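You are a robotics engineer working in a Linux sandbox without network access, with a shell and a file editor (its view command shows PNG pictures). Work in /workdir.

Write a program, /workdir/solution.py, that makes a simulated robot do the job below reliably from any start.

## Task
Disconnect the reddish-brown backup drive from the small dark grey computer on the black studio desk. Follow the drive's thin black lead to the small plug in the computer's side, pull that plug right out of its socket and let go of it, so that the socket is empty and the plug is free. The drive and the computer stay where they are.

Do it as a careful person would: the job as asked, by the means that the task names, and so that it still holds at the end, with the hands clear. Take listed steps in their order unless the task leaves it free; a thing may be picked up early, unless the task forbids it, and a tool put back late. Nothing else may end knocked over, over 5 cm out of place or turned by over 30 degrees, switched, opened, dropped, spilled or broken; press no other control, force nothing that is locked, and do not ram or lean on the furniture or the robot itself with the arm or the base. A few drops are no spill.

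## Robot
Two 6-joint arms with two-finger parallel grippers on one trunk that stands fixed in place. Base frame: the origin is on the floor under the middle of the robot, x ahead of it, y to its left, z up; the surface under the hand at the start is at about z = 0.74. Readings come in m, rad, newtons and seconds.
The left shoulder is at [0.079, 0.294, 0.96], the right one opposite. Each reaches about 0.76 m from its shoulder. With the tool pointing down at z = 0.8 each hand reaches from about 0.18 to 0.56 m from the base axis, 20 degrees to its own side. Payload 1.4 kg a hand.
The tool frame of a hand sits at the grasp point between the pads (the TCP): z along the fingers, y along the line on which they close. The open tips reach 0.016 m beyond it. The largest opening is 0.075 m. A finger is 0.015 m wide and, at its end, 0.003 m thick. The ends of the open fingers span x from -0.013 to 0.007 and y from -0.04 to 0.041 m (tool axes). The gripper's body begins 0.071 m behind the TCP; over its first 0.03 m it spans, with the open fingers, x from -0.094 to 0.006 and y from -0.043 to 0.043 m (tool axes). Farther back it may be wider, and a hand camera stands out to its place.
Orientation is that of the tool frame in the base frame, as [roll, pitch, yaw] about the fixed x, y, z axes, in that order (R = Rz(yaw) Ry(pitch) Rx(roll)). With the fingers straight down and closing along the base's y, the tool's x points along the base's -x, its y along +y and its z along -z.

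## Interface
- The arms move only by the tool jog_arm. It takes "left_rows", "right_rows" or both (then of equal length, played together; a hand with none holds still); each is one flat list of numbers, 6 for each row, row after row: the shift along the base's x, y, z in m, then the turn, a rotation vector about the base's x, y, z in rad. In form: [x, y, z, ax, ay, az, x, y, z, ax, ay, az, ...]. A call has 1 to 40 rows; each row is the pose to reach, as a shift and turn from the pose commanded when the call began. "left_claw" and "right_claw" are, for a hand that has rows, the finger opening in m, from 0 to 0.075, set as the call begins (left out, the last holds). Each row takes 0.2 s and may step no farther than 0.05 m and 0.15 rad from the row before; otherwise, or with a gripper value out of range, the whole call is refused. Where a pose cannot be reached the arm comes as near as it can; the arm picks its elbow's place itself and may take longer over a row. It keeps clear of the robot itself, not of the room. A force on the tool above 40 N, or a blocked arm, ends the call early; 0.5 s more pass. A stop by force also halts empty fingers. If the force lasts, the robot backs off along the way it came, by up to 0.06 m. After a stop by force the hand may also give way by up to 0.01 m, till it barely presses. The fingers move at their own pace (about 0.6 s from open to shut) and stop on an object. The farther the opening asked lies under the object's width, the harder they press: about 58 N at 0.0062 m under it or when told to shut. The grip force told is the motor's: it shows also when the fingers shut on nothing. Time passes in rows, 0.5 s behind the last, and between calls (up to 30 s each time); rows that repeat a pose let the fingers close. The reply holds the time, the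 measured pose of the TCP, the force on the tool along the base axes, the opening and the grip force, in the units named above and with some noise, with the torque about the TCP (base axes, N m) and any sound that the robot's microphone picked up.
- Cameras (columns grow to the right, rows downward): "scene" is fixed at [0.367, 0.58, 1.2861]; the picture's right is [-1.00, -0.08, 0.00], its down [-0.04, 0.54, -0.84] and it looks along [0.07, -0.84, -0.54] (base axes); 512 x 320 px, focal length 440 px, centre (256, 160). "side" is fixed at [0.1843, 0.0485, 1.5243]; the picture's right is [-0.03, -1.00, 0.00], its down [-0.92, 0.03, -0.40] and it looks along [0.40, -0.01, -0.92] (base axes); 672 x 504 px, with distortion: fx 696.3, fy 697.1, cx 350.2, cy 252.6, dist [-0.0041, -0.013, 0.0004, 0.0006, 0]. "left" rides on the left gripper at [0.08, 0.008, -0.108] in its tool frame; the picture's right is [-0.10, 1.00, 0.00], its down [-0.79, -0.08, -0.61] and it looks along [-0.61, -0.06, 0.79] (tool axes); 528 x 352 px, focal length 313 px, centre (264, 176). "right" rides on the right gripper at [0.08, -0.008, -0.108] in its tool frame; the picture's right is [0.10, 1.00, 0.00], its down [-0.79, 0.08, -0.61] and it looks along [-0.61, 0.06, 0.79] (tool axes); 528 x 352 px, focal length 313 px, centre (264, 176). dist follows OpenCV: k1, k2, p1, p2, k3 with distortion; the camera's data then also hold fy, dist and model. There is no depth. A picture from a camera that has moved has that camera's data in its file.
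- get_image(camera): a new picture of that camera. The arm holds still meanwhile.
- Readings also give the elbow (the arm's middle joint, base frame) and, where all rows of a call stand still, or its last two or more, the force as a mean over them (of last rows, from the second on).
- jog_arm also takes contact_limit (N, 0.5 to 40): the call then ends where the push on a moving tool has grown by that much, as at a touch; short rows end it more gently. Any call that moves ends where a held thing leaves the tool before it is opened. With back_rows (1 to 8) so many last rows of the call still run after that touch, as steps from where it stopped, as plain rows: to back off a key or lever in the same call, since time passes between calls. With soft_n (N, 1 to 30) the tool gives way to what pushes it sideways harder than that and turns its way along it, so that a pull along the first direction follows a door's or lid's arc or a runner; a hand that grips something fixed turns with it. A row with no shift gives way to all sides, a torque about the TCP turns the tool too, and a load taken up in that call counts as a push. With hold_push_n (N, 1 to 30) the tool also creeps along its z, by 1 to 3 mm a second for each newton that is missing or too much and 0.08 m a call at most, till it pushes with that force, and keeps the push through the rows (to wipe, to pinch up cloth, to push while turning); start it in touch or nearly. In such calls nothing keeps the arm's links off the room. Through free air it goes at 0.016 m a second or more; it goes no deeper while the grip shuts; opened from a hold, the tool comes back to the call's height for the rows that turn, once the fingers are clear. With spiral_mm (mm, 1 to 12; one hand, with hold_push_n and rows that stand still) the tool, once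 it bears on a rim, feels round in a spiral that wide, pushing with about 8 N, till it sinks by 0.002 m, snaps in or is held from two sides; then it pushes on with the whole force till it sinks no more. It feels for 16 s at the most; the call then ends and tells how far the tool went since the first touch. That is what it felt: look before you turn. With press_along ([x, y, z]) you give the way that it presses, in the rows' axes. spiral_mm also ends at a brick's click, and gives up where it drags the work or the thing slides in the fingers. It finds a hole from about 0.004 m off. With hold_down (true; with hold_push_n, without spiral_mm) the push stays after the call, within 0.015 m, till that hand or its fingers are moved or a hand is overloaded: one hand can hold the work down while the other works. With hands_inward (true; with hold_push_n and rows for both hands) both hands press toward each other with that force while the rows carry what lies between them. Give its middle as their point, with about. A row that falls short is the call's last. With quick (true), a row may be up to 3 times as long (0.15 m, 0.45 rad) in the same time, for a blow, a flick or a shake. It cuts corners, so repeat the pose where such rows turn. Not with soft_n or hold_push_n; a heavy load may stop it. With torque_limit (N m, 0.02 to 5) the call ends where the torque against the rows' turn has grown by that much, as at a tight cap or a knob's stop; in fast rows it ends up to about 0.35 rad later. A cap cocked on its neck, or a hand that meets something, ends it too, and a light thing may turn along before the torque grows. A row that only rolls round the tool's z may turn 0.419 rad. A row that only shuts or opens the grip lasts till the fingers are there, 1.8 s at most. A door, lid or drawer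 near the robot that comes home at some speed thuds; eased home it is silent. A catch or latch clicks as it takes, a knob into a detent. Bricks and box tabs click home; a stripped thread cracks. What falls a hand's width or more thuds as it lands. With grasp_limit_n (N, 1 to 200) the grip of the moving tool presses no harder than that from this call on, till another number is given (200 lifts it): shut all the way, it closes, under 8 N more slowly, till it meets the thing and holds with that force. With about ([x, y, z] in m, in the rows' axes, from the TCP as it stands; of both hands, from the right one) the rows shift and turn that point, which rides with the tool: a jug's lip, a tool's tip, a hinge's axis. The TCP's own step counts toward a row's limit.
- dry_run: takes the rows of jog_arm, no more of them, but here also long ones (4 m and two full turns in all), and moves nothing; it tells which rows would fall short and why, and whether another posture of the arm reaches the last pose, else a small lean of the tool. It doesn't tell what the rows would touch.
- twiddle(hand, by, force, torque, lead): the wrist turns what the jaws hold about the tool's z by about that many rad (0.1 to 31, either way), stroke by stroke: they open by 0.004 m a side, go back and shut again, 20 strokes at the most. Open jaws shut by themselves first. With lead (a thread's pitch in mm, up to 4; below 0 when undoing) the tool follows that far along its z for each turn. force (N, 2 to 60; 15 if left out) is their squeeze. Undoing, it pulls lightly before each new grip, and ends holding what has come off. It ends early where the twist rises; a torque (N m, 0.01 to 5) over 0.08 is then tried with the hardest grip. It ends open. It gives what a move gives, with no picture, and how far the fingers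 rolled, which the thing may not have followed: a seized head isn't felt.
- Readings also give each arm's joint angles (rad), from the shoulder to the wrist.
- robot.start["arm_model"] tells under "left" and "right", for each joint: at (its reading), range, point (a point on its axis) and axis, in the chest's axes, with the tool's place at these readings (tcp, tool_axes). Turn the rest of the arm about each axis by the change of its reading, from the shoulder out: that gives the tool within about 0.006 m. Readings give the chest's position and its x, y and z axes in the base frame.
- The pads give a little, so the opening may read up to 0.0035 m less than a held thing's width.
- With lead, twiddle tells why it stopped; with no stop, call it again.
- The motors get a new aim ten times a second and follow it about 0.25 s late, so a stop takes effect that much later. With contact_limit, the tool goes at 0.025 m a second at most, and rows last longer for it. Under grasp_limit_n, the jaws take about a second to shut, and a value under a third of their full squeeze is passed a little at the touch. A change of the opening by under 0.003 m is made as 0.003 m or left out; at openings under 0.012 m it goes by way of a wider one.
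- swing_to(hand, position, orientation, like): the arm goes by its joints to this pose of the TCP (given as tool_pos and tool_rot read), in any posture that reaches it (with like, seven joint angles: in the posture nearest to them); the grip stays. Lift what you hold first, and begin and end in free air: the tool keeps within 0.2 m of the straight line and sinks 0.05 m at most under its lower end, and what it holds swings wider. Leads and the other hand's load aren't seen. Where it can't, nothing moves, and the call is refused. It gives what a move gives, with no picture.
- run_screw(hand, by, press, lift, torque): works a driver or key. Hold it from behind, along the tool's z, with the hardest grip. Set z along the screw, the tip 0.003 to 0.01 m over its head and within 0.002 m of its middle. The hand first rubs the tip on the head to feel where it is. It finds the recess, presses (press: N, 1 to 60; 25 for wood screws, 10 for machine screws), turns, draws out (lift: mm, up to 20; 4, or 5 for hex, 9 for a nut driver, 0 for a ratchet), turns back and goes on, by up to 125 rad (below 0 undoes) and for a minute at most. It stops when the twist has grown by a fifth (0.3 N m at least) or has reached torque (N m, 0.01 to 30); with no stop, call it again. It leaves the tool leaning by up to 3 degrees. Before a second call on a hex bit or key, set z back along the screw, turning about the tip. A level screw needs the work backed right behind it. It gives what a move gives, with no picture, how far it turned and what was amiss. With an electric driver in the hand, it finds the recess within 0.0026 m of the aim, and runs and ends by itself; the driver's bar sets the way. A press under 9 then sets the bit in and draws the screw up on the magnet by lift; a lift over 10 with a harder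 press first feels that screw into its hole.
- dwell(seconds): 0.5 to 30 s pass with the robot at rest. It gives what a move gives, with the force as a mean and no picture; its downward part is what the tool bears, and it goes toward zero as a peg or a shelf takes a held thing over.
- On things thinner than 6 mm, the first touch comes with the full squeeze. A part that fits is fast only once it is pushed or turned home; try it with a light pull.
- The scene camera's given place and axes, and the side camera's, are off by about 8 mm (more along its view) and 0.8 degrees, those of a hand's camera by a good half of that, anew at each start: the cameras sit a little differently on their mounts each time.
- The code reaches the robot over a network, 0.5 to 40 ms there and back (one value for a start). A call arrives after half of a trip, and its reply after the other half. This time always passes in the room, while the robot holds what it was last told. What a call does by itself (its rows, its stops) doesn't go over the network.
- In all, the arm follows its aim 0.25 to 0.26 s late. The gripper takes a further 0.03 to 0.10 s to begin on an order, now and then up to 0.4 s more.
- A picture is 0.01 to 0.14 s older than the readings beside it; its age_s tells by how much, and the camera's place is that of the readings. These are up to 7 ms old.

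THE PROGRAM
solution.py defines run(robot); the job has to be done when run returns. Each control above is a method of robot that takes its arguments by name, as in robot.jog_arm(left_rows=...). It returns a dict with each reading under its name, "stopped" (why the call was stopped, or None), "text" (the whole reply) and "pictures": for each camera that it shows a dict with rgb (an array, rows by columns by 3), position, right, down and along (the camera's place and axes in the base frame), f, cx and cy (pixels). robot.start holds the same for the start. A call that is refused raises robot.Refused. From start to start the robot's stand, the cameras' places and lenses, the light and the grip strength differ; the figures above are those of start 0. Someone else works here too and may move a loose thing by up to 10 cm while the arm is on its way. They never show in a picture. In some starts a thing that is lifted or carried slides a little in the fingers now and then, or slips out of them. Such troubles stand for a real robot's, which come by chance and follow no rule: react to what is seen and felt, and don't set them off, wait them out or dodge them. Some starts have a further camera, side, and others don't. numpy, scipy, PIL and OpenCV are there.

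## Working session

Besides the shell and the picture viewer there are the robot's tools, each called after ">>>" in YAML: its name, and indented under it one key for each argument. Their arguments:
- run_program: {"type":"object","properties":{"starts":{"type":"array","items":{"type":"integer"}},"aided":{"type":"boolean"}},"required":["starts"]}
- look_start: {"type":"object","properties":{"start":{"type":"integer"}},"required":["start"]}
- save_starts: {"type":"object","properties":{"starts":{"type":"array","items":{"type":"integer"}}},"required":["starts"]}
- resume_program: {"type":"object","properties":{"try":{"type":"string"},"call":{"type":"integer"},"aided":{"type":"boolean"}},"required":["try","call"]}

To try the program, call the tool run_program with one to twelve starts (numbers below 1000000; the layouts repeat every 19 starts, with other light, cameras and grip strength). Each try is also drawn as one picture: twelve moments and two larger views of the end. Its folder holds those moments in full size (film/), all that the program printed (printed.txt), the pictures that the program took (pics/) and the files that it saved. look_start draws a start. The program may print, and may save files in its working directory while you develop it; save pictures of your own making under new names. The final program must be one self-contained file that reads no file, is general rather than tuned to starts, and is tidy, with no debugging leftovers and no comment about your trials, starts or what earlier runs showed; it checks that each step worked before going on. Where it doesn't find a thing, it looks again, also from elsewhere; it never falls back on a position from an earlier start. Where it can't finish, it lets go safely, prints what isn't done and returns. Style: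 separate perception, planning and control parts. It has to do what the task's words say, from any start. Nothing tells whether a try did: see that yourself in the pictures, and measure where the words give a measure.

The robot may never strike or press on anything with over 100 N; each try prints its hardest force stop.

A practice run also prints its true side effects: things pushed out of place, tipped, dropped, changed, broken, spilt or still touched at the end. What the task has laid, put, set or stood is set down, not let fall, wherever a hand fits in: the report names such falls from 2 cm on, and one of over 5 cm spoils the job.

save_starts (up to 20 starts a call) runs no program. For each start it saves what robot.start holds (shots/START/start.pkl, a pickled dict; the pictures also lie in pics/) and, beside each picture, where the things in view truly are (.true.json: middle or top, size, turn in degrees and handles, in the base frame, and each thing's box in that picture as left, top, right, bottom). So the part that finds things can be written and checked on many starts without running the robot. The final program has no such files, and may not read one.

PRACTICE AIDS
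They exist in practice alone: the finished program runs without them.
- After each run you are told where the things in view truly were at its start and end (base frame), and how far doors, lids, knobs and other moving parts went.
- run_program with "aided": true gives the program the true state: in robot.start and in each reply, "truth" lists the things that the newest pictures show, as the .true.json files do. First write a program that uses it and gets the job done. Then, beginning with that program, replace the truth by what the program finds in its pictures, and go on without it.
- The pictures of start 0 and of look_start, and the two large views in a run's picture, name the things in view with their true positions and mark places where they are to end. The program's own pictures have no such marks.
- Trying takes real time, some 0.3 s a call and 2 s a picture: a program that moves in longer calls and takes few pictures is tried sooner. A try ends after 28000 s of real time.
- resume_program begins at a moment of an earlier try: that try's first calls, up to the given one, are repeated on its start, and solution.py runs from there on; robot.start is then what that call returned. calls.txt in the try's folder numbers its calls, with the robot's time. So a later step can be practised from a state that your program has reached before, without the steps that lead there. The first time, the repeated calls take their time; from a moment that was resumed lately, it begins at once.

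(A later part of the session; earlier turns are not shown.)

>>> run_program:
  starts: [100,101,102,103,104,105,106,107,108,109,110,111]

```text
start 100: the program ran to its end; ended at 38 s after 26 calls; force stops 0; side effects: none; picture: runs/012_start100/film.png
truly, at the start (base frame, m): backup drive plug middle [0.485, -0.018, 0.79], turned 81.0 degrees; typing key seven middle [0.356, 0.146, 0.753], slid to -0.0 (shut 0.0, open 0.002); typing key eight middle [0.356, 0.124, 0.753], slid to -0.0 (shut 0.0, open 0.002); typing key six middle [0.356, 0.167, 0.753], slid to -0.0 (shut 0.0, open 0.002); typing key u middle [0.336, 0.14, 0.753], slid to -0.0 (shut 0.0, open 0.002); typing key y middle [0.336, 0.161, 0.753], slid to -0.0 (shut 0.0, open 0.002); typing key nine middle [0.356, 0.103, 0.753], slid to -0.0 (shut 0.0, open 0.002); typing key i middle [0.336, 0.118, 0.753], slid to -0.0 (shut 0.0, open 0.002); typing key five middle [0.356, 0.189, 0.753], slid to -0.0 (shut 0.0, open 0.002); typing key t middle [0.336, 0.183, 0.753], slid to -0.0 (shut 0.0, open 0.002); typing key j middle [0.316, 0.134, 0.753], slid to -0.0 (shut 0.0, open 0.002); typing key h middle [0.316, 0.155, 0.753], slid to -0.0 (shut 0.0, open 0.002); typing key o middle [0.336, 0.097, 0.753], slid to -0.0 (shut 0.0, open 0.002); typing key zero middle [0.356, 0.081, 0.753], slid to -0.0 (shut 0.0, open 0.002); typing key k middle [0.316, 0.112, 0.753], slid to -0.0 (shut 0.0, open 0.002); typing key g middle [0.316, 0.177, 0.753], slid to -0.0 (shut 0.0, open 0.002)
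truly, at the end (base frame, m): backup drive plug middle [0.521, 0.0, 0.747], turned 145.0 degrees; typing key c middle [0.296, 0.214, 0.753], slid to -0.0 (shut 0.0, open 0.002); typing key v middle [0.296, 0.192, 0.753], slid to -0.0 (shut 0.0, open 0.002); typing key x middle [0.296, 0.235, 0.753], slid to -0.0 (shut 0.0, open 0.002); typing key d middle [0.316, 0.22, 0.753], slid to -0.0 (shut 0.0, open 0.002); typing key f middle [0.316, 0.198, 0.753], slid to -0.0 (shut 0.0, open 0.002); typing key b middle [0.296, 0.171, 0.753], slid to -0.0 (shut 0.0, open 0.002); typing key z middle [0.296, 0.257, 0.753], slid to -0.0 (shut 0.0, open 0.002); typing key s middle [0.316, 0.241, 0.753], slid to -0.0 (shut 0.0, open 0.002); space bar middle [0.275, 0.16, 0.753], slid to -0.0 (shut 0.0, open 0.003); typing key g middle [0.316, 0.177, 0.753], slid to -0.0 (shut 0.0, open 0.002); typing key r middle [0.336, 0.204, 0.753], slid to -0.0 (shut 0.0, open 0.002); typing key e middle [0.336, 0.226, 0.753], slid to -0.0 (shut 0.0, open 0.002); typing key a middle [0.316, 0.263, 0.753], slid to -0.0 (shut 0.0, open 0.002); typing key n middle [0.296, 0.149, 0.753], slid to -0.0 (shut 0.0, open 0.002); typing key t middle [0.336, 0.183, 0.753], slid to -0.0 (shut 0.0, open 0.002)
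truly, parts that move: typing key seven slides from 0 (shut) to 2 (open) mm: -0 at the start, -0 to -0 on the way, -0 at the end; typing key eight slides from 0 (shut) to 2 (open) mm: -0 at the start, -0 to -0 on the way, -0 at the end; typing key six slides from 0 (shut) to 2 (open) mm: -0 at the start, -0 to -0 on the way, -0 at the end; typing key u slides from 0 (shut) to 2 (open) mm: -0 at the start, -0 to -0 on the way, -0 at the end; typing key y slides from 0 (shut) to 2 (open) mm: -0 at the start, -0 to -0 on the way, -0 at the end; typing key nine slides from 0 (shut) to 2 (open) mm: -0 at the start, -0 to -0 on the way, -0 at the end; typing key i slides from 0 (shut) to 2 (open) mm: -0 at the start, -0 to -0 on the way, -0 at the end; typing key five slides from 0 (shut) to 2 (open) mm: -0 at the start, -0 to -0 on the way, -0 at the end
The socket is empty and the plug is free.

start 101: the program ran to its end; ended at 41 s after 28 calls; force stops 0; side effects: none; picture: runs/012_start101/film.png
truly, at the start (base frame, m): backup drive plug middle [0.535, 0.032, 0.79], turned 81.0 degrees; lock key middle [0.4, 0.005, 0.753], slid to -0.0 (shut 0.0, open 0.003); enter key middle [0.357, 0.05, 0.753], slid to -0.0 (shut 0.0, open 0.003); typing key n middle [0.346, 0.199, 0.753], slid to -0.0 (shut 0.0, open 0.002); space bar middle [0.325, 0.21, 0.753], slid to -0.0 (shut 0.0, open 0.003); typing key m middle [0.346, 0.178, 0.753], slid to -0.0 (shut 0.0, open 0.002); typing key b middle [0.346, 0.221, 0.753], slid to -0.0 (shut 0.0, open 0.002); typing key h middle [0.366, 0.205, 0.753], slid to -0.0 (shut 0.0, open 0.002); typing key j middle [0.366, 0.184, 0.753], slid to -0.0 (shut 0.0, open 0.002); typing key g middle [0.366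, 0.227, 0.753], slid to -0.0 (shut 0.0, open 0.002); typing key comma middle [0.346, 0.156, 0.753], slid to -0.0 (shut 0.0, open 0.002); typing key v middle [0.346, 0.242, 0.753], slid to -0.0 (shut 0.0, open 0.002); typing key k middle [0.366, 0.162, 0.753], slid to -0.0 (shut 0.0, open 0.002); typing key u middle [0.386, 0.19, 0.753], slid to -0.0 (shut 0.0, open 0.002); typing key y middle [0.386, 0.211, 0.753], slid to -0.0 (shut 0.0, open 0.002); trackpad middle [0.368, -0.225, 0.744], turned -93.0 degrees
truly, at the end (base frame, m): backup drive plug middle [0.576, 0.045, 0.748], turned 153.0 degrees; lock key middle [0.4, 0.005, 0.753], slid to -0.0 (shut 0.0, open 0.003); enter key middle [0.357, 0.05, 0.753], slid to -0.0 (shut 0.0, open 0.003); trackpad middle [0.368, -0.225, 0.744], turned -93.0 degrees; typing key right square bracket middle [0.386, 0.082, 0.753], slid to -0.0 (shut 0.0, open 0.002); space bar middle [0.325, 0.21, 0.753], slid to -0.0 (shut 0.0, open 0.003); typing key equals sign middle [0.406, 0.088, 0.753], slid to -0.0 (shut 0.0, open 0.002); typing key left square bracket middle [0.386, 0.104, 0.753], slid to -0.0 (shut 0.0, open 0.002); typing key n middle [0.346, 0.199, 0.753], slid to -0.0 (shut 0.0, open 0.002); typing key b middle [0.346, 0.221, 0.753], slid to -0.0 (shut 0.0, open 0.002); typing key solidus middle [0.346, 0.113, 0.753], slid to -0.0 (shut 0.0, open 0.002); typing key m middle [0.346, 0.178, 0.753], slid to -0.0 (shut 0.0, open 0.002); typing key v middle [0.346, 0.242, 0.753], slid to -0.0 (shut 0.0, open 0.002); typing key comma middle [0.346, 0.156, 0.753], slid to -0.0 (shut 0.0, open 0.002); typing key h middle [0.366, 0.205, 0.753], slid to -0.0 (shut 0.0, open 0.002); typing key g middle [0.366, 0.227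, 0.753], slid to -0.0 (shut 0.0, open 0.002)
truly, parts that move: lock key slides from 0 (shut) to 3 (open) mm: -0 at the start, -0 to -0 on the way, -0 at the end; enter key slides from 0 (shut) to 3 (open) mm: -0 at the start, -0 to -0 on the way, -0 at the end; typing key n slides from 0 (shut) to 2 (open) mm: -0 at the start, -0 to -0 on the way, -0 at the end; space bar slides from 0 (shut) to 3 (open) mm: -0 at the start, -0 to -0 on the way, -0 at the end; typing key m slides from 0 (shut) to 2 (open) mm: -0 at the start, -0 to -0 on the way, -0 at the end; typing key b slides from 0 (shut) to 2 (open) mm: -0 at the start, -0 to -0 on the way, -0 at the end; typing key h slides from 0 (shut) to 2 (open) mm: -0 at the start, -0 to -0 on the way, -0 at the end; typing key j slides from 0 (shut) to 2 (open) mm: -0 at the start, -0 to -0 on the way, -0 at the end
The socket is empty and the plug is free.

start 102: the program ran to its end; ended at 44 s after 31 calls; force stops 0; side effects: none; picture: runs/012_start102/film.png
truly, at the start (base frame, m): backup drive plug middle [0.535, -0.018, 0.79], turned 81.0 degrees; typing key g middle [0.366, 0.177, 0.753], slid to -0.0 (shut 0.0, open 0.002); typing key b middle [0.346, 0.171, 0.753], slid to -0.0 (shut 0.0, open 0.002); typing key v middle [0.346, 0.192, 0.753], slid to -0.0 (shut 0.0, open 0.002); typing key h middle [0.366, 0.155, 0.753], slid to -0.0 (shut 0.0, open 0.002); typing key f middle [0.366, 0.198, 0.753], slid to -0.0 (shut 0.0, open 0.002); typing key n middle [0.346, 0.149, 0.753], slid to -0.0 (shut 0.0, open 0.002); typing key t middle [0.386, 0.183, 0.753], slid to -0.0 (shut 0.0, open 0.002); typing key y middle [0.386, 0.161, 0.753], slid to -0.0 (shut 0.0, open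 0.002); space bar middle [0.325, 0.16, 0.753], slid to -0.0 (shut 0.0, open 0.003); typing key c middle [0.346, 0.214, 0.753], slid to -0.0 (shut 0.0, open 0.002); typing key r middle [0.386, 0.204, 0.753], slid to -0.0 (shut 0.0, open 0.002); typing key j middle [0.366, 0.134, 0.753], slid to -0.0 (shut 0.0, open 0.002); typing key d middle [0.366, 0.22, 0.753], slid to -0.0 (shut 0.0, open 0.002); typing key u middle [0.386, 0.14, 0.753], slid to -0.0 (shut 0.0, open 0.002); typing key m middle [0.346, 0.128, 0.753], slid to -0.0 (shut 0.0, open 0.002)
truly, at the end (base frame, m): backup drive plug middle [0.575, -0.003, 0.747], turned 150.0 degrees; space bar middle [0.325, 0.16, 0.753], slid to -0.0 (shut 0.0, open 0.003); typing key c middle [0.346, 0.214, 0.753], slid to -0.0 (shut 0.0, open 0.002); typing key v middle [0.346, 0.192, 0.753], slid to -0.0 (shut 0.0, open 0.002); typing key x middle [0.346, 0.235, 0.753], slid to -0.0 (shut 0.0, open 0.002); typing key b middle [0.346, 0.171, 0.753], slid to -0.0 (shut 0.0, open 0.002); typing key z middle [0.346, 0.257, 0.753], slid to -0.0 (shut 0.0, open 0.002); typing key d middle [0.366, 0.22, 0.753], slid to -0.0 (shut 0.0, open 0.002); typing key f middle [0.366, 0.198, 0.753], slid to -0.0 (shut 0.0, open 0.002); typing key n middle [0.346, 0.149, 0.753], slid to -0.0 (shut 0.0, open 0.002); typing key s middle [0.366, 0.241, 0.753], slid to -0.0 (shut 0.0, open 0.002); typing key g middle [0.366, 0.177, 0.753], slid to -0.0 (shut 0.0, open 0.002); typing key h middle [0.366, 0.155, 0.753], slid to -0.0 (shut 0.0, open 0.002); typing key m middle [0.346, 0.128, 0.753], slid to -0.0 (shut 0.0, open 0.002); typing key r middle [0.386, 0.204, 0.753], slid to -0.0 (shut 0.0, open 0.002); typing key e middle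 [0.386, 0.226, 0.753], slid to -0.0 (shut 0.0, open 0.002)
truly, parts that move: typing key g slides from 0 (shut) to 2 (open) mm: -0 at the start, -0 to -0 on the way, -0 at the end; typing key b slides from 0 (shut) to 2 (open) mm: -0 at the start, -0 to -0 on the way, -0 at the end; typing key v slides from 0 (shut) to 2 (open) mm: -0 at the start, -0 to -0 on the way, -0 at the end; typing key h slides from 0 (shut) to 2 (open) mm: -0 at the start, -0 to -0 on the way, -0 at the end; typing key f slides from 0 (shut) to 2 (open) mm: -0 at the start, -0 to -0 on the way, -0 at the end; typing key n slides from 0 (shut) to 2 (open) mm: -0 at the start, -0 to -0 on the way, -0 at the end; typing key t slides from 0 (shut) to 2 (open) mm: -0 at the start, -0 to -0 on the way, -0 at the end; typing key y slides from 0 (shut) to 2 (open) mm: -0 at the start, -0 to -0 on the way, -0 at the end
Trouble: something holds the hand back.
The socket is empty and the plug is free.

start 103: the program ran to its end; ended at 45 s after 32 calls; force stops 0; side effects: none; picture: runs/012_start103/film.png
truly, at the start (base frame, m): backup drive plug middle [0.485, -0.018, 0.79], turned 81.0 degrees; typing key six middle [0.356, 0.167, 0.753], slid to -0.0 (shut 0.0, open 0.002); typing key y middle [0.336, 0.161, 0.753], slid to -0.0 (shut 0.0, open 0.002); typing key seven middle [0.356, 0.146, 0.753], slid to -0.0 (shut 0.0, open 0.002); typing key five middle [0.356, 0.189, 0.753], slid to -0.0 (shut 0.0, open 0.002); typing key t middle [0.336, 0.183, 0.753], slid to -0.0 (shut 0.0, open 0.002); typing key u middle [0.336, 0.14, 0.753], slid to -0.0 (shut 0.0, open 0.002); backup start button middle [0.526, -0.22, 0.889], slid to -0.0 (shut 0.0, open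 0.003); typing key g middle [0.316, 0.177, 0.753], slid to -0.0 (shut 0.0, open 0.002); typing key h middle [0.316, 0.155, 0.753], slid to -0.0 (shut 0.0, open 0.002); typing key r middle [0.336, 0.204, 0.753], slid to -0.0 (shut 0.0, open 0.002); typing key eight middle [0.356, 0.124, 0.753], slid to -0.0 (shut 0.0, open 0.002); typing key four middle [0.356, 0.21, 0.753], slid to -0.0 (shut 0.0, open 0.002); typing key f middle [0.316, 0.198, 0.753], slid to -0.0 (shut 0.0, open 0.002); typing key j middle [0.316, 0.134, 0.753], slid to -0.0 (shut 0.0, open 0.002); typing key i middle [0.336, 0.118, 0.753], slid to -0.0 (shut 0.0, open 0.002)
truly, at the end (base frame, m): backup drive plug middle [0.532, 0.001, 0.749], turned 162.0 degrees; backup start button middle [0.526, -0.22, 0.889], slid to -0.0 (shut 0.0, open 0.003); backup drive middle [0.56, -0.17, 0.912], turned -90.0 degrees; trackpad middle [0.318, -0.275, 0.744], turned -93.0 degrees; typing key c middle [0.296, 0.214, 0.753], slid to -0.0 (shut 0.0, open 0.002); typing key v middle [0.296, 0.192, 0.753], slid to -0.0 (shut 0.0, open 0.002); typing key x middle [0.296, 0.235, 0.753], slid to -0.0 (shut 0.0, open 0.002); typing key b middle [0.296, 0.171, 0.753], slid to -0.0 (shut 0.0, open 0.002); typing key f middle [0.316, 0.198, 0.753], slid to -0.0 (shut 0.0, open 0.002); space bar middle [0.275, 0.16, 0.753], slid to -0.0 (shut 0.0, open 0.003); typing key d middle [0.316, 0.22, 0.753], slid to -0.0 (shut 0.0, open 0.002); typing key g middle [0.316, 0.177, 0.753], slid to -0.0 (shut 0.0, open 0.002); computer middle [0.52, -0.15, 0.797], turned -90.0 degrees; typing key s middle [0.316, 0.241, 0.753], slid to -0.0 (shut 0.0, open 0.002); typing key z middle [0.296, 0.257, 0.753], slid to -0.0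 (shut 0.0, open 0.002); typing key n middle [0.296, 0.149, 0.753], slid to -0.0 (shut 0.0, open 0.002)
truly, parts that move: typing key six slides from 0 (shut) to 2 (open) mm: -0 at the start, -0 to -0 on the way, -0 at the end; typing key y slides from 0 (shut) to 2 (open) mm: -0 at the start, -0 to -0 on the way, -0 at the end; typing key seven slides from 0 (shut) to 2 (open) mm: -0 at the start, -0 to -0 on the way, -0 at the end; typing key five slides from 0 (shut) to 2 (open) mm: -0 at the start, -0 to -0 on the way, -0 at the end; typing key t slides from 0 (shut) to 2 (open) mm: -0 at the start, -0 to -0 on the way, -0 at the end; typing key u slides from 0 (shut) to 2 (open) mm: -0 at the start, -0 to -0 on the way, -0 at the end; backup start button slides from 0 (shut) to 3 (open) mm: -0 at the start, -0 to -0 on the way, -0 at the end; typing key g slides from 0 (shut) to 2 (open) mm: -0 at the start, -0 to -0 on the way, -0 at the end
The socket is empty and the plug is free.

start 104: the program ran to its end; ended at 44 s after 31 calls; force stops 0; side effects: none; picture: runs/012_start104/film.png
truly, at the start (base frame, m): backup drive plug middle [0.535, 0.032, 0.79], turned 81.0 degrees; space bar middle [0.325, 0.21, 0.753], slid to -0.0 (shut 0.0, open 0.003); typing key b middle [0.346, 0.221, 0.753], slid to -0.0 (shut 0.0, open 0.002); typing key n middle [0.346, 0.199, 0.753], slid to -0.0 (shut 0.0, open 0.002); typing key v middle [0.346, 0.242, 0.753], slid to -0.0 (shut 0.0, open 0.002); typing key h middle [0.366, 0.205, 0.753], slid to -0.0 (shut 0.0, open 0.002); typing key m middle [0.346, 0.178, 0.753], slid to -0.0 (shut 0.0, open 0.002); typing key g middle [0.366, 0.227, 0.753], slid to -0.0 (shut 0.0, open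 0.002); typing key j middle [0.366, 0.184, 0.753], slid to -0.0 (shut 0.0, open 0.002); typing key f middle [0.366, 0.248, 0.753], slid to -0.0 (shut 0.0, open 0.002); typing key c middle [0.346, 0.264, 0.753], slid to -0.0 (shut 0.0, open 0.002); typing key y middle [0.386, 0.211, 0.753], slid to -0.0 (shut 0.0, open 0.002); typing key comma middle [0.346, 0.156, 0.753], slid to -0.0 (shut 0.0, open 0.002); typing key u middle [0.386, 0.19, 0.753], slid to -0.0 (shut 0.0, open 0.002); typing key t middle [0.386, 0.233, 0.753], slid to -0.0 (shut 0.0, open 0.002); typing key k middle [0.366, 0.162, 0.753], slid to -0.0 (shut 0.0, open 0.002)
truly, at the end (base frame, m): backup drive plug middle [0.57, 0.04, 0.747], turned 158.0 degrees; trackpad middle [0.368, -0.225, 0.744], turned -93.0 degrees; lock key middle [0.4, 0.005, 0.753], slid to -0.0 (shut 0.0, open 0.003); computer middle [0.57, -0.1, 0.797], turned -90.0 degrees; backup drive middle [0.61, -0.12, 0.912], turned -90.0 degrees; enter key middle [0.357, 0.05, 0.753], slid to -0.0 (shut 0.0, open 0.003); space bar middle [0.325, 0.21, 0.753], slid to -0.0 (shut 0.0, open 0.003); typing key n middle [0.346, 0.199, 0.753], slid to -0.0 (shut 0.0, open 0.002); typing key b middle [0.346, 0.221, 0.753], slid to -0.0 (shut 0.0, open 0.002); typing key m middle [0.346, 0.178, 0.753], slid to -0.0 (shut 0.0, open 0.002); typing key v middle [0.346, 0.242, 0.753], slid to -0.0 (shut 0.0, open 0.002); typing key comma middle [0.346, 0.156, 0.753], slid to -0.0 (shut 0.0, open 0.002); typing key c middle [0.346, 0.264, 0.753], slid to -0.0 (shut 0.0, open 0.002); typing key h middle [0.366, 0.205, 0.753], slid to -0.0 (shut 0.0, open 0.002); typing key g middle [0.366, 0.227, 0.753], slid to -0.0 (shut 0.0, open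 0.002); typing key j middle [0.366, 0.184, 0.753], slid to -0.0 (shut 0.0, open 0.002)
truly, parts that move: space bar slides from 0 (shut) to 3 (open) mm: -0 at the start, -0 to -0 on the way, -0 at the end; typing key b slides from 0 (shut) to 2 (open) mm: -0 at the start, -0 to -0 on the way, -0 at the end; typing key n slides from 0 (shut) to 2 (open) mm: -0 at the start, -0 to -0 on the way, -0 at the end; typing key v slides from 0 (shut) to 2 (open) mm: -0 at the start, -0 to -0 on the way, -0 at the end; typing key h slides from 0 (shut) to 2 (open) mm: -0 at the start, -0 to -0 on the way, -0 at the end; typing key m slides from 0 (shut) to 2 (open) mm: -0 at the start, -0 to -0 on the way, -0 at the end; typing key g slides from 0 (shut) to 2 (open) mm: -0 at the start, -0 to -0 on the way, -0 at the end; typing key j slides from 0 (shut) to 2 (open) mm: -0 at the start, -0 to -0 on the way, -0 at the end
Trouble: something holds the hand back.
The socket is empty and the plug is free.

start 105: the program ran to its end; ended at 41 s after 28 calls; force stops 0; side effects: none; picture: runs/012_start105/film.png
truly, at the start (base frame, m): backup drive plug middle [0.535, -0.018, 0.79], turned 81.0 degrees; trackpad middle [0.368, -0.275, 0.744], turned -93.0 degrees; backup start button middle [0.576, -0.22, 0.889], slid to -0.0 (shut 0.0, open 0.003); typing key solidus middle [0.346, 0.063, 0.753], slid to -0.0 (shut 0.0, open 0.002); typing key full stop middle [0.346, 0.085, 0.753], slid to -0.0 (shut 0.0, open 0.002); lock key middle [0.4, -0.045, 0.753], slid to -0.0 (shut 0.0, open 0.003); typing key comma middle [0.346, 0.106, 0.753], slid to -0.0 (shut 0.0, open 0.002); typing key m middle [0.346, 0.128, 0.753], slid to -0.0 (shut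 0.0, open 0.002); typing key semicolon middle [0.366, 0.069, 0.753], slid to -0.0 (shut 0.0, open 0.002); typing key l middle [0.366, 0.091, 0.753], slid to -0.0 (shut 0.0, open 0.002); space bar middle [0.325, 0.16, 0.753], slid to -0.0 (shut 0.0, open 0.003); typing key k middle [0.366, 0.112, 0.753], slid to -0.0 (shut 0.0, open 0.002); typing key n middle [0.346, 0.149, 0.753], slid to -0.0 (shut 0.0, open 0.002); enter key middle [0.357, 0.0, 0.753], slid to -0.0 (shut 0.0, open 0.003); backup drive middle [0.61, -0.17, 0.912], turned -90.0 degrees; typing key j middle [0.366, 0.134, 0.753], slid to -0.0 (shut 0.0, open 0.002)
truly, at the end (base frame, m): backup drive plug middle [0.572, -0.001, 0.748], turned 147.0 degrees; trackpad middle [0.368, -0.275, 0.744], turned -93.0 degrees; backup start button middle [0.576, -0.22, 0.889], slid to -0.0 (shut 0.0, open 0.003); space bar middle [0.325, 0.16, 0.753], slid to -0.0 (shut 0.0, open 0.003); typing key c middle [0.346, 0.214, 0.753], slid to -0.0 (shut 0.0, open 0.002); typing key v middle [0.346, 0.192, 0.753], slid to -0.0 (shut 0.0, open 0.002); typing key x middle [0.346, 0.235, 0.753], slid to -0.0 (shut 0.0, open 0.002); typing key b middle [0.346, 0.171, 0.753], slid to -0.0 (shut 0.0, open 0.002); typing key z middle [0.346, 0.257, 0.753], slid to -0.0 (shut 0.0, open 0.002); typing key f middle [0.366, 0.198, 0.753], slid to -0.0 (shut 0.0, open 0.002); typing key d middle [0.366, 0.22, 0.753], slid to -0.0 (shut 0.0, open 0.002); typing key n middle [0.346, 0.149, 0.753], slid to -0.0 (shut 0.0, open 0.002); typing key g middle [0.366, 0.177, 0.753], slid to -0.0 (shut 0.0, open 0.002); typing key s middle [0.366, 0.241, 0.753], slid to -0.0 (shut 0.0, open 0.002); lock key middle [0.4, -0.045,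 0.753], slid to -0.0 (shut 0.0, open 0.003); typing key h middle [0.366, 0.155, 0.753], slid to -0.0 (shut 0.0, open 0.002)
truly, parts that move: backup start button slides from 0 (shut) to 3 (open) mm: -0 at the start, -0 to -0 on the way, -0 at the end; typing key solidus slides from 0 (shut) to 2 (open) mm: -0 at the start, -0 to -0 on the way, -0 at the end; typing key full stop slides from 0 (shut) to 2 (open) mm: -0 at the start, -0 to -0 on the way, -0 at the end; lock key slides from 0 (shut) to 3 (open) mm: -0 at the start, -0 to -0 on the way, -0 at the end; typing key comma slides from 0 (shut) to 2 (open) mm: -0 at the start, -0 to -0 on the way, -0 at the end; typing key m slides from 0 (shut) to 2 (open) mm: -0 at the start, -0 to -0 on the way, -0 at the end; typing key semicolon slides from 0 (shut) to 2 (open) mm: -0 at the start, -0 to -0 on the way, -0 at the end; typing key l slides from 0 (shut) to 2 (open) mm: -0 at the start, -0 to -0 on the way, -0 at the end
The socket is empty and the plug is free.

start 106: the program ran to its end; ended at 39 s after 27 calls; force stops 0; side effects: none; picture: runs/012_start106/film.png
truly, at the start (base frame, m): backup drive plug middle [0.485, -0.018, 0.79], turned 81.0 degrees; backup start button middle [0.526, -0.22, 0.889], slid to -0.0 (shut 0.0, open 0.003); lock key middle [0.35, -0.045, 0.753], slid to -0.0 (shut 0.0, open 0.003); computer middle [0.52, -0.15, 0.797], turned -90.0 degrees; trackpad middle [0.318, -0.275, 0.744], turned -93.0 degrees; backup drive middle [0.56, -0.17, 0.912], turned -90.0 degrees; enter key middle [0.307, 0.0, 0.753], slid to -0.0 (shut 0.0, open 0.003); typing key full stop middle [0.296, 0.085, 0.753], slid to -0.0 (shut 0.0, open 0.002);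 typing key solidus middle [0.296, 0.063, 0.753], slid to -0.0 (shut 0.0, open 0.002); typing key comma middle [0.296, 0.106, 0.753], slid to -0.0 (shut 0.0, open 0.002); typing key semicolon middle [0.316, 0.069, 0.753], slid to -0.0 (shut 0.0, open 0.002); typing key l middle [0.316, 0.091, 0.753], slid to -0.0 (shut 0.0, open 0.002); typing key m middle [0.296, 0.128, 0.753], slid to -0.0 (shut 0.0, open 0.002); typing key k middle [0.316, 0.112, 0.753], slid to -0.0 (shut 0.0, open 0.002); typing key p middle [0.336, 0.075, 0.753], slid to -0.0 (shut 0.0, open 0.002); typing key o middle [0.336, 0.097, 0.753], slid to -0.0 (shut 0.0, open 0.002)
truly, at the end (base frame, m): backup drive plug middle [0.522, -0.001, 0.747], turned 148.0 degrees; lock key middle [0.35, -0.045, 0.753], slid to -0.0 (shut 0.0, open 0.003); computer middle [0.52, -0.15, 0.797], turned -90.0 degrees; trackpad middle [0.318, -0.275, 0.744], turned -93.0 degrees; backup drive middle [0.56, -0.17, 0.912], turned -90.0 degrees; enter key middle [0.307, 0.0, 0.753], slid to -0.0 (shut 0.0, open 0.003); space bar middle [0.275, 0.16, 0.753], slid to -0.0 (shut 0.0, open 0.003); typing key h middle [0.316, 0.155, 0.753], slid to -0.0 (shut 0.0, open 0.002); typing key y middle [0.336, 0.161, 0.753], slid to -0.0 (shut 0.0, open 0.002); typing key right square bracket middle [0.336, 0.032, 0.753], slid to -0.0 (shut 0.0, open 0.002); typing key j middle [0.316, 0.134, 0.753], slid to -0.0 (shut 0.0, open 0.002); typing key equals sign middle [0.356, 0.038, 0.753], slid to -0.0 (shut 0.0, open 0.002); typing key six middle [0.356, 0.167, 0.753], slid to -0.0 (shut 0.0, open 0.002); typing key u middle [0.336, 0.14, 0.753], slid to -0.0 (shut 0.0, open 0.002); typing key comma middle [0.296, 0.106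, 0.753], slid to -0.0 (shut 0.0, open 0.002); typing key k middle [0.316, 0.112, 0.753], slid to -0.0 (shut 0.0, open 0.002)
truly, parts that move: backup start button slides from 0 (shut) to 3 (open) mm: -0 at the start, -0 to -0 on the way, -0 at the end; lock key slides from 0 (shut) to 3 (open) mm: -0 at the start, -0 to -0 on the way, -0 at the end; enter key slides from 0 (shut) to 3 (open) mm: -0 at the start, -0 to -0 on the way, -0 at the end; typing key full stop slides from 0 (shut) to 2 (open) mm: -0 at the start, -0 to -0 on the way, -0 at the end; typing key solidus slides from 0 (shut) to 2 (open) mm: -0 at the start, -0 to -0 on the way, -0 at the end; typing key comma slides from 0 (shut) to 2 (open) mm: -0 at the start, -0 to -0 on the way, -0 at the end; typing key semicolon slides from 0 (shut) to 2 (open) mm: -0 at the start, -0 to -0 on the way, -0 at the end; typing key l slides from 0 (shut) to 2 (open) mm: -0 at the start, -0 to -0 on the way, -0 at the end
The socket is empty and the plug is free.

start 107: the program ran to its end; ended at 45 s after 33 calls; force stops 0; side effects: none; picture: runs/012_start107/film.png
truly, at the start (base frame, m): backup drive plug middle [0.535, -0.018, 0.79], turned 81.0 degrees; space bar middle [0.325, 0.16, 0.753], slid to -0.0 (shut 0.0, open 0.003); typing key m middle [0.346, 0.128, 0.753], slid to -0.0 (shut 0.0, open 0.002); typing key n middle [0.346, 0.149, 0.753], slid to -0.0 (shut 0.0, open 0.002); typing key comma middle [0.346, 0.106, 0.753], slid to -0.0 (shut 0.0, open 0.002); typing key b middle [0.346, 0.171, 0.753], slid to -0.0 (shut 0.0, open 0.002); typing key j middle [0.366, 0.134, 0.753], slid to -0.0 (shut 0.0, open 0.002); typing key full stop middle [0.346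, 0.085, 0.753], slid to -0.0 (shut 0.0, open 0.002); typing key k middle [0.366, 0.112, 0.753], slid to -0.0 (shut 0.0, open 0.002); trackpad middle [0.368, -0.275, 0.744], turned -93.0 degrees; typing key h middle [0.366, 0.155, 0.753], slid to -0.0 (shut 0.0, open 0.002); typing key l middle [0.366, 0.091, 0.753], slid to -0.0 (shut 0.0, open 0.002); typing key v middle [0.346, 0.192, 0.753], slid to -0.0 (shut 0.0, open 0.002); backup start button middle [0.576, -0.22, 0.889], slid to -0.0 (shut 0.0, open 0.003); typing key g middle [0.366, 0.177, 0.753], slid to -0.0 (shut 0.0, open 0.002); typing key solidus middle [0.346, 0.063, 0.753], slid to -0.0 (shut 0.0, open 0.002)
truly, at the end (base frame, m): backup drive plug middle [0.577, -0.003, 0.748], turned 155.0 degrees; trackpad middle [0.368, -0.275, 0.744], turned -93.0 degrees; backup start button middle [0.576, -0.22, 0.889], slid to -0.0 (shut 0.0, open 0.003); typing key c middle [0.346, 0.214, 0.753], slid to -0.0 (shut 0.0, open 0.002); space bar middle [0.325, 0.16, 0.753], slid to -0.0 (shut 0.0, open 0.003); typing key v middle [0.346, 0.192, 0.753], slid to -0.0 (shut 0.0, open 0.002); typing key x middle [0.346, 0.235, 0.753], slid to -0.0 (shut 0.0, open 0.002); typing key b middle [0.346, 0.171, 0.753], slid to -0.0 (shut 0.0, open 0.002); typing key z middle [0.346, 0.257, 0.753], slid to -0.0 (shut 0.0, open 0.002); lock key middle [0.4, -0.045, 0.753], slid to -0.0 (shut 0.0, open 0.003); typing key d middle [0.366, 0.22, 0.753], slid to -0.0 (shut 0.0, open 0.002); typing key f middle [0.366, 0.198, 0.753], slid to -0.0 (shut 0.0, open 0.002); typing key n middle [0.346, 0.149, 0.753], slid to -0.0 (shut 0.0, open 0.002); typing key s middle [0.366, 0.241, 0.753], slid to -0.0 (shut 0.0, open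 0.002); typing key g middle [0.366, 0.177, 0.753], slid to -0.0 (shut 0.0, open 0.002); typing key a middle [0.366, 0.263, 0.753], slid to -0.0 (shut 0.0, open 0.002)
truly, parts that move: space bar slides from 0 (shut) to 3 (open) mm: -0 at the start, -0 to -0 on the way, -0 at the end; typing key m slides from 0 (shut) to 2 (open) mm: -0 at the start, -0 to -0 on the way, -0 at the end; typing key n slides from 0 (shut) to 2 (open) mm: -0 at the start, -0 to -0 on the way, -0 at the end; typing key comma slides from 0 (shut) to 2 (open) mm: -0 at the start, -0 to -0 on the way, -0 at the end; typing key b slides from 0 (shut) to 2 (open) mm: -0 at the start, -0 to -0 on the way, -0 at the end; typing key j slides from 0 (shut) to 2 (open) mm: -0 at the start, -0 to -0 on the way, -0 at the end; typing key full stop slides from 0 (shut) to 2 (open) mm: -0 at the start, -0 to -0 on the way, -0 at the end; typing key k slides from 0 (shut) to 2 (open) mm: -0 at the start, -0 to -0 on the way, -0 at the end
Trouble: the computer with the drive on it was not found.
The socket is empty and the plug is free.

start 108: the program ran to its end; ended at 39 s after 27 calls; force stops 0; side effects: none; picture: runs/012_start108/film.png
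truly, at the start (base frame, m): backup drive plug middle [0.485, -0.018, 0.79], turned 81.0 degrees; typing key six middle [0.356, 0.167, 0.753], slid to -0.0 (shut 0.0, open 0.002); typing key five middle [0.356, 0.189, 0.753], slid to -0.0 (shut 0.0, open 0.002); typing key t middle [0.336, 0.183, 0.753], slid to -0.0 (shut 0.0, open 0.002); typing key y middle [0.336, 0.161, 0.753], slid to -0.0 (shut 0.0, open 0.002); typing key seven middle [0.356, 0.146, 0.753], slid to -0.0 (shut 0.0, open 0.002); typing key four middle [0.356, 0.21, 0.753], slid to -0.0 (shut 0.0, open 0.002); typing key r middle [0.336, 0.204, 0.753], slid to -0.0 (shut 0.0, open 0.002); typing key u middle [0.336, 0.14, 0.753], slid to -0.0 (shut 0.0, open 0.002); typing key g middle [0.316, 0.177, 0.753], slid to -0.0 (shut 0.0, open 0.002); typing key h middle [0.316, 0.155, 0.753], slid to -0.0 (shut 0.0, open 0.002); typing key eight middle [0.356, 0.124, 0.753], slid to -0.0 (shut 0.0, open 0.002); typing key f middle [0.316, 0.198, 0.753], slid to -0.0 (shut 0.0, open 0.002); typing key e middle [0.336, 0.226, 0.753], slid to -0.0 (shut 0.0, open 0.002); typing key j middle [0.316, 0.134, 0.753], slid to -0.0 (shut 0.0, open 0.002); typing key three middle [0.356, 0.232, 0.753], slid to -0.0 (shut 0.0, open 0.002)
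truly, at the end (base frame, m): backup drive plug middle [0.526, -0.001, 0.747], turned 149.0 degrees; typing key c middle [0.296, 0.214, 0.753], slid to -0.0 (shut 0.0, open 0.002); typing key v middle [0.296, 0.192, 0.753], slid to -0.0 (shut 0.0, open 0.002); typing key x middle [0.296, 0.235, 0.753], slid to -0.0 (shut 0.0, open 0.002); typing key d middle [0.316, 0.22, 0.753], slid to -0.0 (shut 0.0, open 0.002); typing key f middle [0.316, 0.198, 0.753], slid to -0.0 (shut 0.0, open 0.002); typing key b middle [0.296, 0.171, 0.753], slid to -0.0 (shut 0.0, open 0.002); typing key z middle [0.296, 0.257, 0.753], slid to -0.0 (shut 0.0, open 0.002); typing key s middle [0.316, 0.241, 0.753], slid to -0.0 (shut 0.0, open 0.002); space bar middle [0.275, 0.16, 0.753], slid to -0.0 (shut 0.0, open 0.003); typing key g middle [0.316, 0.177, 0.753], slid to -0.0 (shut 0.0, open 0.002); typing key r middle [0.336, 0.204, 0.753], slid to -0.0 (shut 0.0, open 0.002); typing key e middle [0.336, 0.226, 0.753], slid to -0.0 (shut 0.0, open 0.002); typing key a middle [0.316, 0.263, 0.753], slid to -0.0 (shut 0.0, open 0.002); typing key n middle [0.296, 0.149, 0.753], slid to -0.0 (shut 0.0, open 0.002); typing key t middle [0.336, 0.183, 0.753], slid to -0.0 (shut 0.0, open 0.002)
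truly, parts that move: typing key six slides from 0 (shut) to 2 (open) mm: -0 at the start, -0 to -0 on the way, -0 at the end; typing key five slides from 0 (shut) to 2 (open) mm: -0 at the start, -0 to -0 on the way, -0 at the end; typing key t slides from 0 (shut) to 2 (open) mm: -0 at the start, -0 to -0 on the way, -0 at the end; typing key y slides from 0 (shut) to 2 (open) mm: -0 at the start, -0 to -0 on the way, -0 at the end; typing key seven slides from 0 (shut) to 2 (open) mm: -0 at the start, -0 to -0 on the way, -0 at the end; typing key four slides from 0 (shut) to 2 (open) mm: -0 at the start, -0 to -0 on the way, -0 at the end; typing key r slides from 0 (shut) to 2 (open) mm: -0 at the start, -0 to -0 on the way, -0 at the end; typing key u slides from 0 (shut) to 2 (open) mm: -0 at the start, -0 to -0 on the way, -0 at the end
The socket is empty and the plug is free.

start 109: the program ran to its end; ended at 45 s after 33 calls; force stops 0; side effects: none; picture: runs/012_start109/film.png
truly, at the start (base frame, m): backup drive plug middle [0.485, -0.018, 0.79], turned 81.0 degrees; typing key seven middle [0.356, 0.146, 0.753], slid to -0.0 (shut 0.0, open 0.002); typing key six middle [0.356, 0.167, 0.753], slid to -0.0 (shut 0.0, open 0.002); typing key eight middle [0.356, 0.124, 0.753], slid to -0.0 (shut 0.0, open 0.002); typing key u middle [0.336, 0.14, 0.753], slid to -0.0 (shut 0.0, open 0.002); typing key y middle [0.336, 0.161, 0.753], slid to -0.0 (shut 0.0, open 0.002); typing key i middle [0.336, 0.118, 0.753], slid to -0.0 (shut 0.0, open 0.002); typing key five middle [0.356, 0.189, 0.753], slid to -0.0 (shut 0.0, open 0.002); typing key t middle [0.336, 0.183, 0.753], slid to -0.0 (shut 0.0, open 0.002); typing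 key nine middle [0.356, 0.103, 0.753], slid to -0.0 (shut 0.0, open 0.002); typing key h middle [0.316, 0.155, 0.753], slid to -0.0 (shut 0.0, open 0.002); typing key j middle [0.316, 0.134, 0.753], slid to -0.0 (shut 0.0, open 0.002); typing key g middle [0.316, 0.177, 0.753], slid to -0.0 (shut 0.0, open 0.002); typing key o middle [0.336, 0.097, 0.753], slid to -0.0 (shut 0.0, open 0.002); typing key k middle [0.316, 0.112, 0.753], slid to -0.0 (shut 0.0, open 0.002); typing key four middle [0.356, 0.21, 0.753], slid to -0.0 (shut 0.0, open 0.002)
truly, at the end (base frame, m): backup drive plug middle [0.532, -0.005, 0.748], turned 159.0 degrees; typing key c middle [0.296, 0.214, 0.753], slid to -0.0 (shut 0.0, open 0.002); typing key v middle [0.296, 0.192, 0.753], slid to -0.0 (shut 0.0, open 0.002); typing key x middle [0.296, 0.235, 0.753], slid to -0.0 (shut 0.0, open 0.002); typing key b middle [0.296, 0.171, 0.753], slid to -0.0 (shut 0.0, open 0.002); typing key f middle [0.316, 0.198, 0.753], slid to -0.0 (shut 0.0, open 0.002); typing key d middle [0.316, 0.22, 0.753], slid to -0.0 (shut 0.0, open 0.002); space bar middle [0.275, 0.16, 0.753], slid to -0.0 (shut 0.0, open 0.003); typing key g middle [0.316, 0.177, 0.753], slid to -0.0 (shut 0.0, open 0.002); typing key z middle [0.296, 0.257, 0.753], slid to -0.0 (shut 0.0, open 0.002); typing key s middle [0.316, 0.241, 0.753], slid to -0.0 (shut 0.0, open 0.002); typing key n middle [0.296, 0.149, 0.753], slid to -0.0 (shut 0.0, open 0.002); typing key r middle [0.336, 0.204, 0.753], slid to -0.0 (shut 0.0, open 0.002); typing key e middle [0.336, 0.226, 0.753], slid to -0.0 (shut 0.0, open 0.002); typing key h middle [0.316, 0.155, 0.753], slid to -0.0 (shut 0.0, open 0.002); typing key t middle [0.336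, 0.183, 0.753], slid to -0.0 (shut 0.0, open 0.002)
truly, parts that move: typing key seven slides from 0 (shut) to 2 (open) mm: -0 at the start, -0 to -0 on the way, -0 at the end; typing key six slides from 0 (shut) to 2 (open) mm: -0 at the start, -0 to -0 on the way, -0 at the end; typing key eight slides from 0 (shut) to 2 (open) mm: -0 at the start, -0 to -0 on the way, -0 at the end; typing key u slides from 0 (shut) to 2 (open) mm: -0 at the start, -0 to -0 on the way, -0 at the end; typing key y slides from 0 (shut) to 2 (open) mm: -0 at the start, -0 to -0 on the way, -0 at the end; typing key i slides from 0 (shut) to 2 (open) mm: -0 at the start, -0 to -0 on the way, -0 at the end; typing key five slides from 0 (shut) to 2 (open) mm: -0 at the start, -0 to -0 on the way, -0 at the end; typing key t slides from 0 (shut) to 2 (open) mm: -0 at the start, -0 to -0 on the way, -0 at the end
The socket is empty and the plug is free.

start 110: the program ran to its end; ended at 39 s after 28 calls; force stops 0; side effects: none; picture: runs/012_start110/film.png
truly, at the start (base frame, m): backup drive plug middle [0.485, -0.018, 0.79], turned 81.0 degrees; backup start button middle [0.526, -0.22, 0.889], slid to -0.0 (shut 0.0, open 0.003); backup drive middle [0.56, -0.17, 0.912], turned -90.0 degrees; computer middle [0.52, -0.15, 0.797], turned -90.0 degrees; lock key middle [0.35, -0.045, 0.753], slid to -0.0 (shut 0.0, open 0.003); typing key j middle [0.316, 0.134, 0.753], slid to -0.0 (shut 0.0, open 0.002); trackpad middle [0.318, -0.275, 0.744], turned -93.0 degrees; typing key m middle [0.296, 0.128, 0.753], slid to -0.0 (shut 0.0, open 0.002); typing key k middle [0.316, 0.112, 0.753], slid to -0.0 (shut 0.0, open 0.002); typing key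 n middle [0.296, 0.149, 0.753], slid to -0.0 (shut 0.0, open 0.002); typing key comma middle [0.296, 0.106, 0.753], slid to -0.0 (shut 0.0, open 0.002); typing key i middle [0.336, 0.118, 0.753], slid to -0.0 (shut 0.0, open 0.002); typing key h middle [0.316, 0.155, 0.753], slid to -0.0 (shut 0.0, open 0.002); typing key u middle [0.336, 0.14, 0.753], slid to -0.0 (shut 0.0, open 0.002); typing key l middle [0.316, 0.091, 0.753], slid to -0.0 (shut 0.0, open 0.002); typing key o middle [0.336, 0.097, 0.753], slid to -0.0 (shut 0.0, open 0.002)
truly, at the end (base frame, m): backup drive plug middle [0.525, -0.001, 0.747], turned 148.0 degrees; backup start button middle [0.526, -0.22, 0.889], slid to -0.0 (shut 0.0, open 0.003); backup drive middle [0.56, -0.17, 0.912], turned -90.0 degrees; computer middle [0.52, -0.15, 0.797], turned -90.0 degrees; lock key middle [0.35, -0.045, 0.753], slid to -0.0 (shut 0.0, open 0.003); trackpad middle [0.318, -0.275, 0.744], turned -93.0 degrees; typing key c middle [0.296, 0.214, 0.753], slid to -0.0 (shut 0.0, open 0.002); typing key x middle [0.296, 0.235, 0.753], slid to -0.0 (shut 0.0, open 0.002); typing key v middle [0.296, 0.192, 0.753], slid to -0.0 (shut 0.0, open 0.002); typing key d middle [0.316, 0.22, 0.753], slid to -0.0 (shut 0.0, open 0.002); typing key f middle [0.316, 0.198, 0.753], slid to -0.0 (shut 0.0, open 0.002); typing key z middle [0.296, 0.257, 0.753], slid to -0.0 (shut 0.0, open 0.002); typing key b middle [0.296, 0.171, 0.753], slid to -0.0 (shut 0.0, open 0.002); typing key s middle [0.316, 0.241, 0.753], slid to -0.0 (shut 0.0, open 0.002); space bar middle [0.275, 0.16, 0.753], slid to -0.0 (shut 0.0, open 0.003); typing key g middle [0.316, 0.177, 0.753], slid to -0.0 (shut 0.0, open 0.002)
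truly, parts that move: backup start button slides from 0 (shut) to 3 (open) mm: -0 at the start, -0 to -0 on the way, -0 at the end; lock key slides from 0 (shut) to 3 (open) mm: -0 at the start, -0 to -0 on the way, -0 at the end; typing key j slides from 0 (shut) to 2 (open) mm: -0 at the start, -0 to -0 on the way, -0 at the end; typing key m slides from 0 (shut) to 2 (open) mm: -0 at the start, -0 to -0 on the way, -0 at the end; typing key k slides from 0 (shut) to 2 (open) mm: -0 at the start, -0 to -0 on the way, -0 at the end; typing key n slides from 0 (shut) to 2 (open) mm: -0 at the start, -0 to -0 on the way, -0 at the end; typing key comma slides from 0 (shut) to 2 (open) mm: -0 at the start, -0 to -0 on the way, -0 at the end; typing key i slides from 0 (shut) to 2 (open) mm: -0 at the start, -0 to -0 on the way, -0 at the end
The socket is empty and the plug is free.

start 111: the program ran to its end; ended at 43 s after 29 calls; force stops 0; side effects: none; picture: runs/012_start111/film.png
truly, at the start (base frame, m): backup drive plug middle [0.485, -0.018, 0.79], turned 81.0 degrees; typing key full stop middle [0.296, 0.085, 0.753], slid to -0.0 (shut 0.0, open 0.002); typing key solidus middle [0.296, 0.063, 0.753], slid to -0.0 (shut 0.0, open 0.002); typing key comma middle [0.296, 0.106, 0.753], slid to -0.0 (shut 0.0, open 0.002); typing key semicolon middle [0.316, 0.069, 0.753], slid to -0.0 (shut 0.0, open 0.002); typing key l middle [0.316, 0.091, 0.753], slid to -0.0 (shut 0.0, open 0.002); typing key m middle [0.296, 0.128, 0.753], slid to -0.0 (shut 0.0, open 0.002); typing key k middle [0.316, 0.112, 0.753], slid to -0.0 (shut 0.0, open 0.002); typing key p middle [0.336, 0.075, 0.753], slid to -0.0 (shut 0.0, open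 0.002); typing key o middle [0.336, 0.097, 0.753], slid to -0.0 (shut 0.0, open 0.002); typing key j middle [0.316, 0.134, 0.753], slid to -0.0 (shut 0.0, open 0.002); typing key n middle [0.296, 0.149, 0.753], slid to -0.0 (shut 0.0, open 0.002); typing key left square bracket middle [0.336, 0.054, 0.753], slid to -0.0 (shut 0.0, open 0.002); space bar middle [0.275, 0.16, 0.753], slid to -0.0 (shut 0.0, open 0.003); typing key i middle [0.336, 0.118, 0.753], slid to -0.0 (shut 0.0, open 0.002); computer keyboard middle [0.315, 0.11, 0.745], turned -90.0 degrees
truly, at the end (base frame, m): backup drive plug middle [0.527, -0.001, 0.748], turned 146.0 degrees; typing key c middle [0.296, 0.214, 0.753], slid to -0.0 (shut 0.0, open 0.002); typing key v middle [0.296, 0.192, 0.753], slid to -0.0 (shut 0.0, open 0.002); typing key b middle [0.296, 0.171, 0.753], slid to -0.0 (shut 0.0, open 0.002); typing key f middle [0.316, 0.198, 0.753], slid to -0.0 (shut 0.0, open 0.002); typing key d middle [0.316, 0.22, 0.753], slid to -0.0 (shut 0.0, open 0.002); space bar middle [0.275, 0.16, 0.753], slid to -0.0 (shut 0.0, open 0.003); typing key g middle [0.316, 0.177, 0.753], slid to -0.0 (shut 0.0, open 0.002); typing key s middle [0.316, 0.241, 0.753], slid to -0.0 (shut 0.0, open 0.002); typing key z middle [0.296, 0.257, 0.753], slid to -0.0 (shut 0.0, open 0.002); typing key n middle [0.296, 0.149, 0.753], slid to -0.0 (shut 0.0, open 0.002); typing key r middle [0.336, 0.204, 0.753], slid to -0.0 (shut 0.0, open 0.002); typing key e middle [0.336, 0.226, 0.753], slid to -0.0 (shut 0.0, open 0.002); typing key h middle [0.316, 0.155, 0.753], slid to -0.0 (shut 0.0, open 0.002); typing key t middle [0.336, 0.183, 0.753], slid to -0.0 (shut 0.0, open 0.002); typing key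 a middle [0.316, 0.263, 0.753], slid to -0.0 (shut 0.0, open 0.002)
truly, parts that move: typing key full stop slides from 0 (shut) to 2 (open) mm: -0 at the start, -0 to -0 on the way, -0 at the end; typing key solidus slides from 0 (shut) to 2 (open) mm: -0 at the start, -0 to -0 on the way, -0 at the end; typing key comma slides from 0 (shut) to 2 (open) mm: -0 at the start, -0 to -0 on the way, -0 at the end; typing key semicolon slides from 0 (shut) to 2 (open) mm: -0 at the start, -0 to -0 on the way, -0 at the end; typing key l slides from 0 (shut) to 2 (open) mm: -0 at the start, -0 to -0 on the way, -0 at the end; typing key m slides from 0 (shut) to 2 (open) mm: -0 at the start, -0 to -0 on the way, -0 at the end; typing key k slides from 0 (shut) to 2 (open) mm: -0 at the start, -0 to -0 on the way, -0 at the end; typing key p slides from 0 (shut) to 2 (open) mm: -0 at the start, -0 to -0 on the way, -0 at the end
The socket is empty and the plug is free.
```

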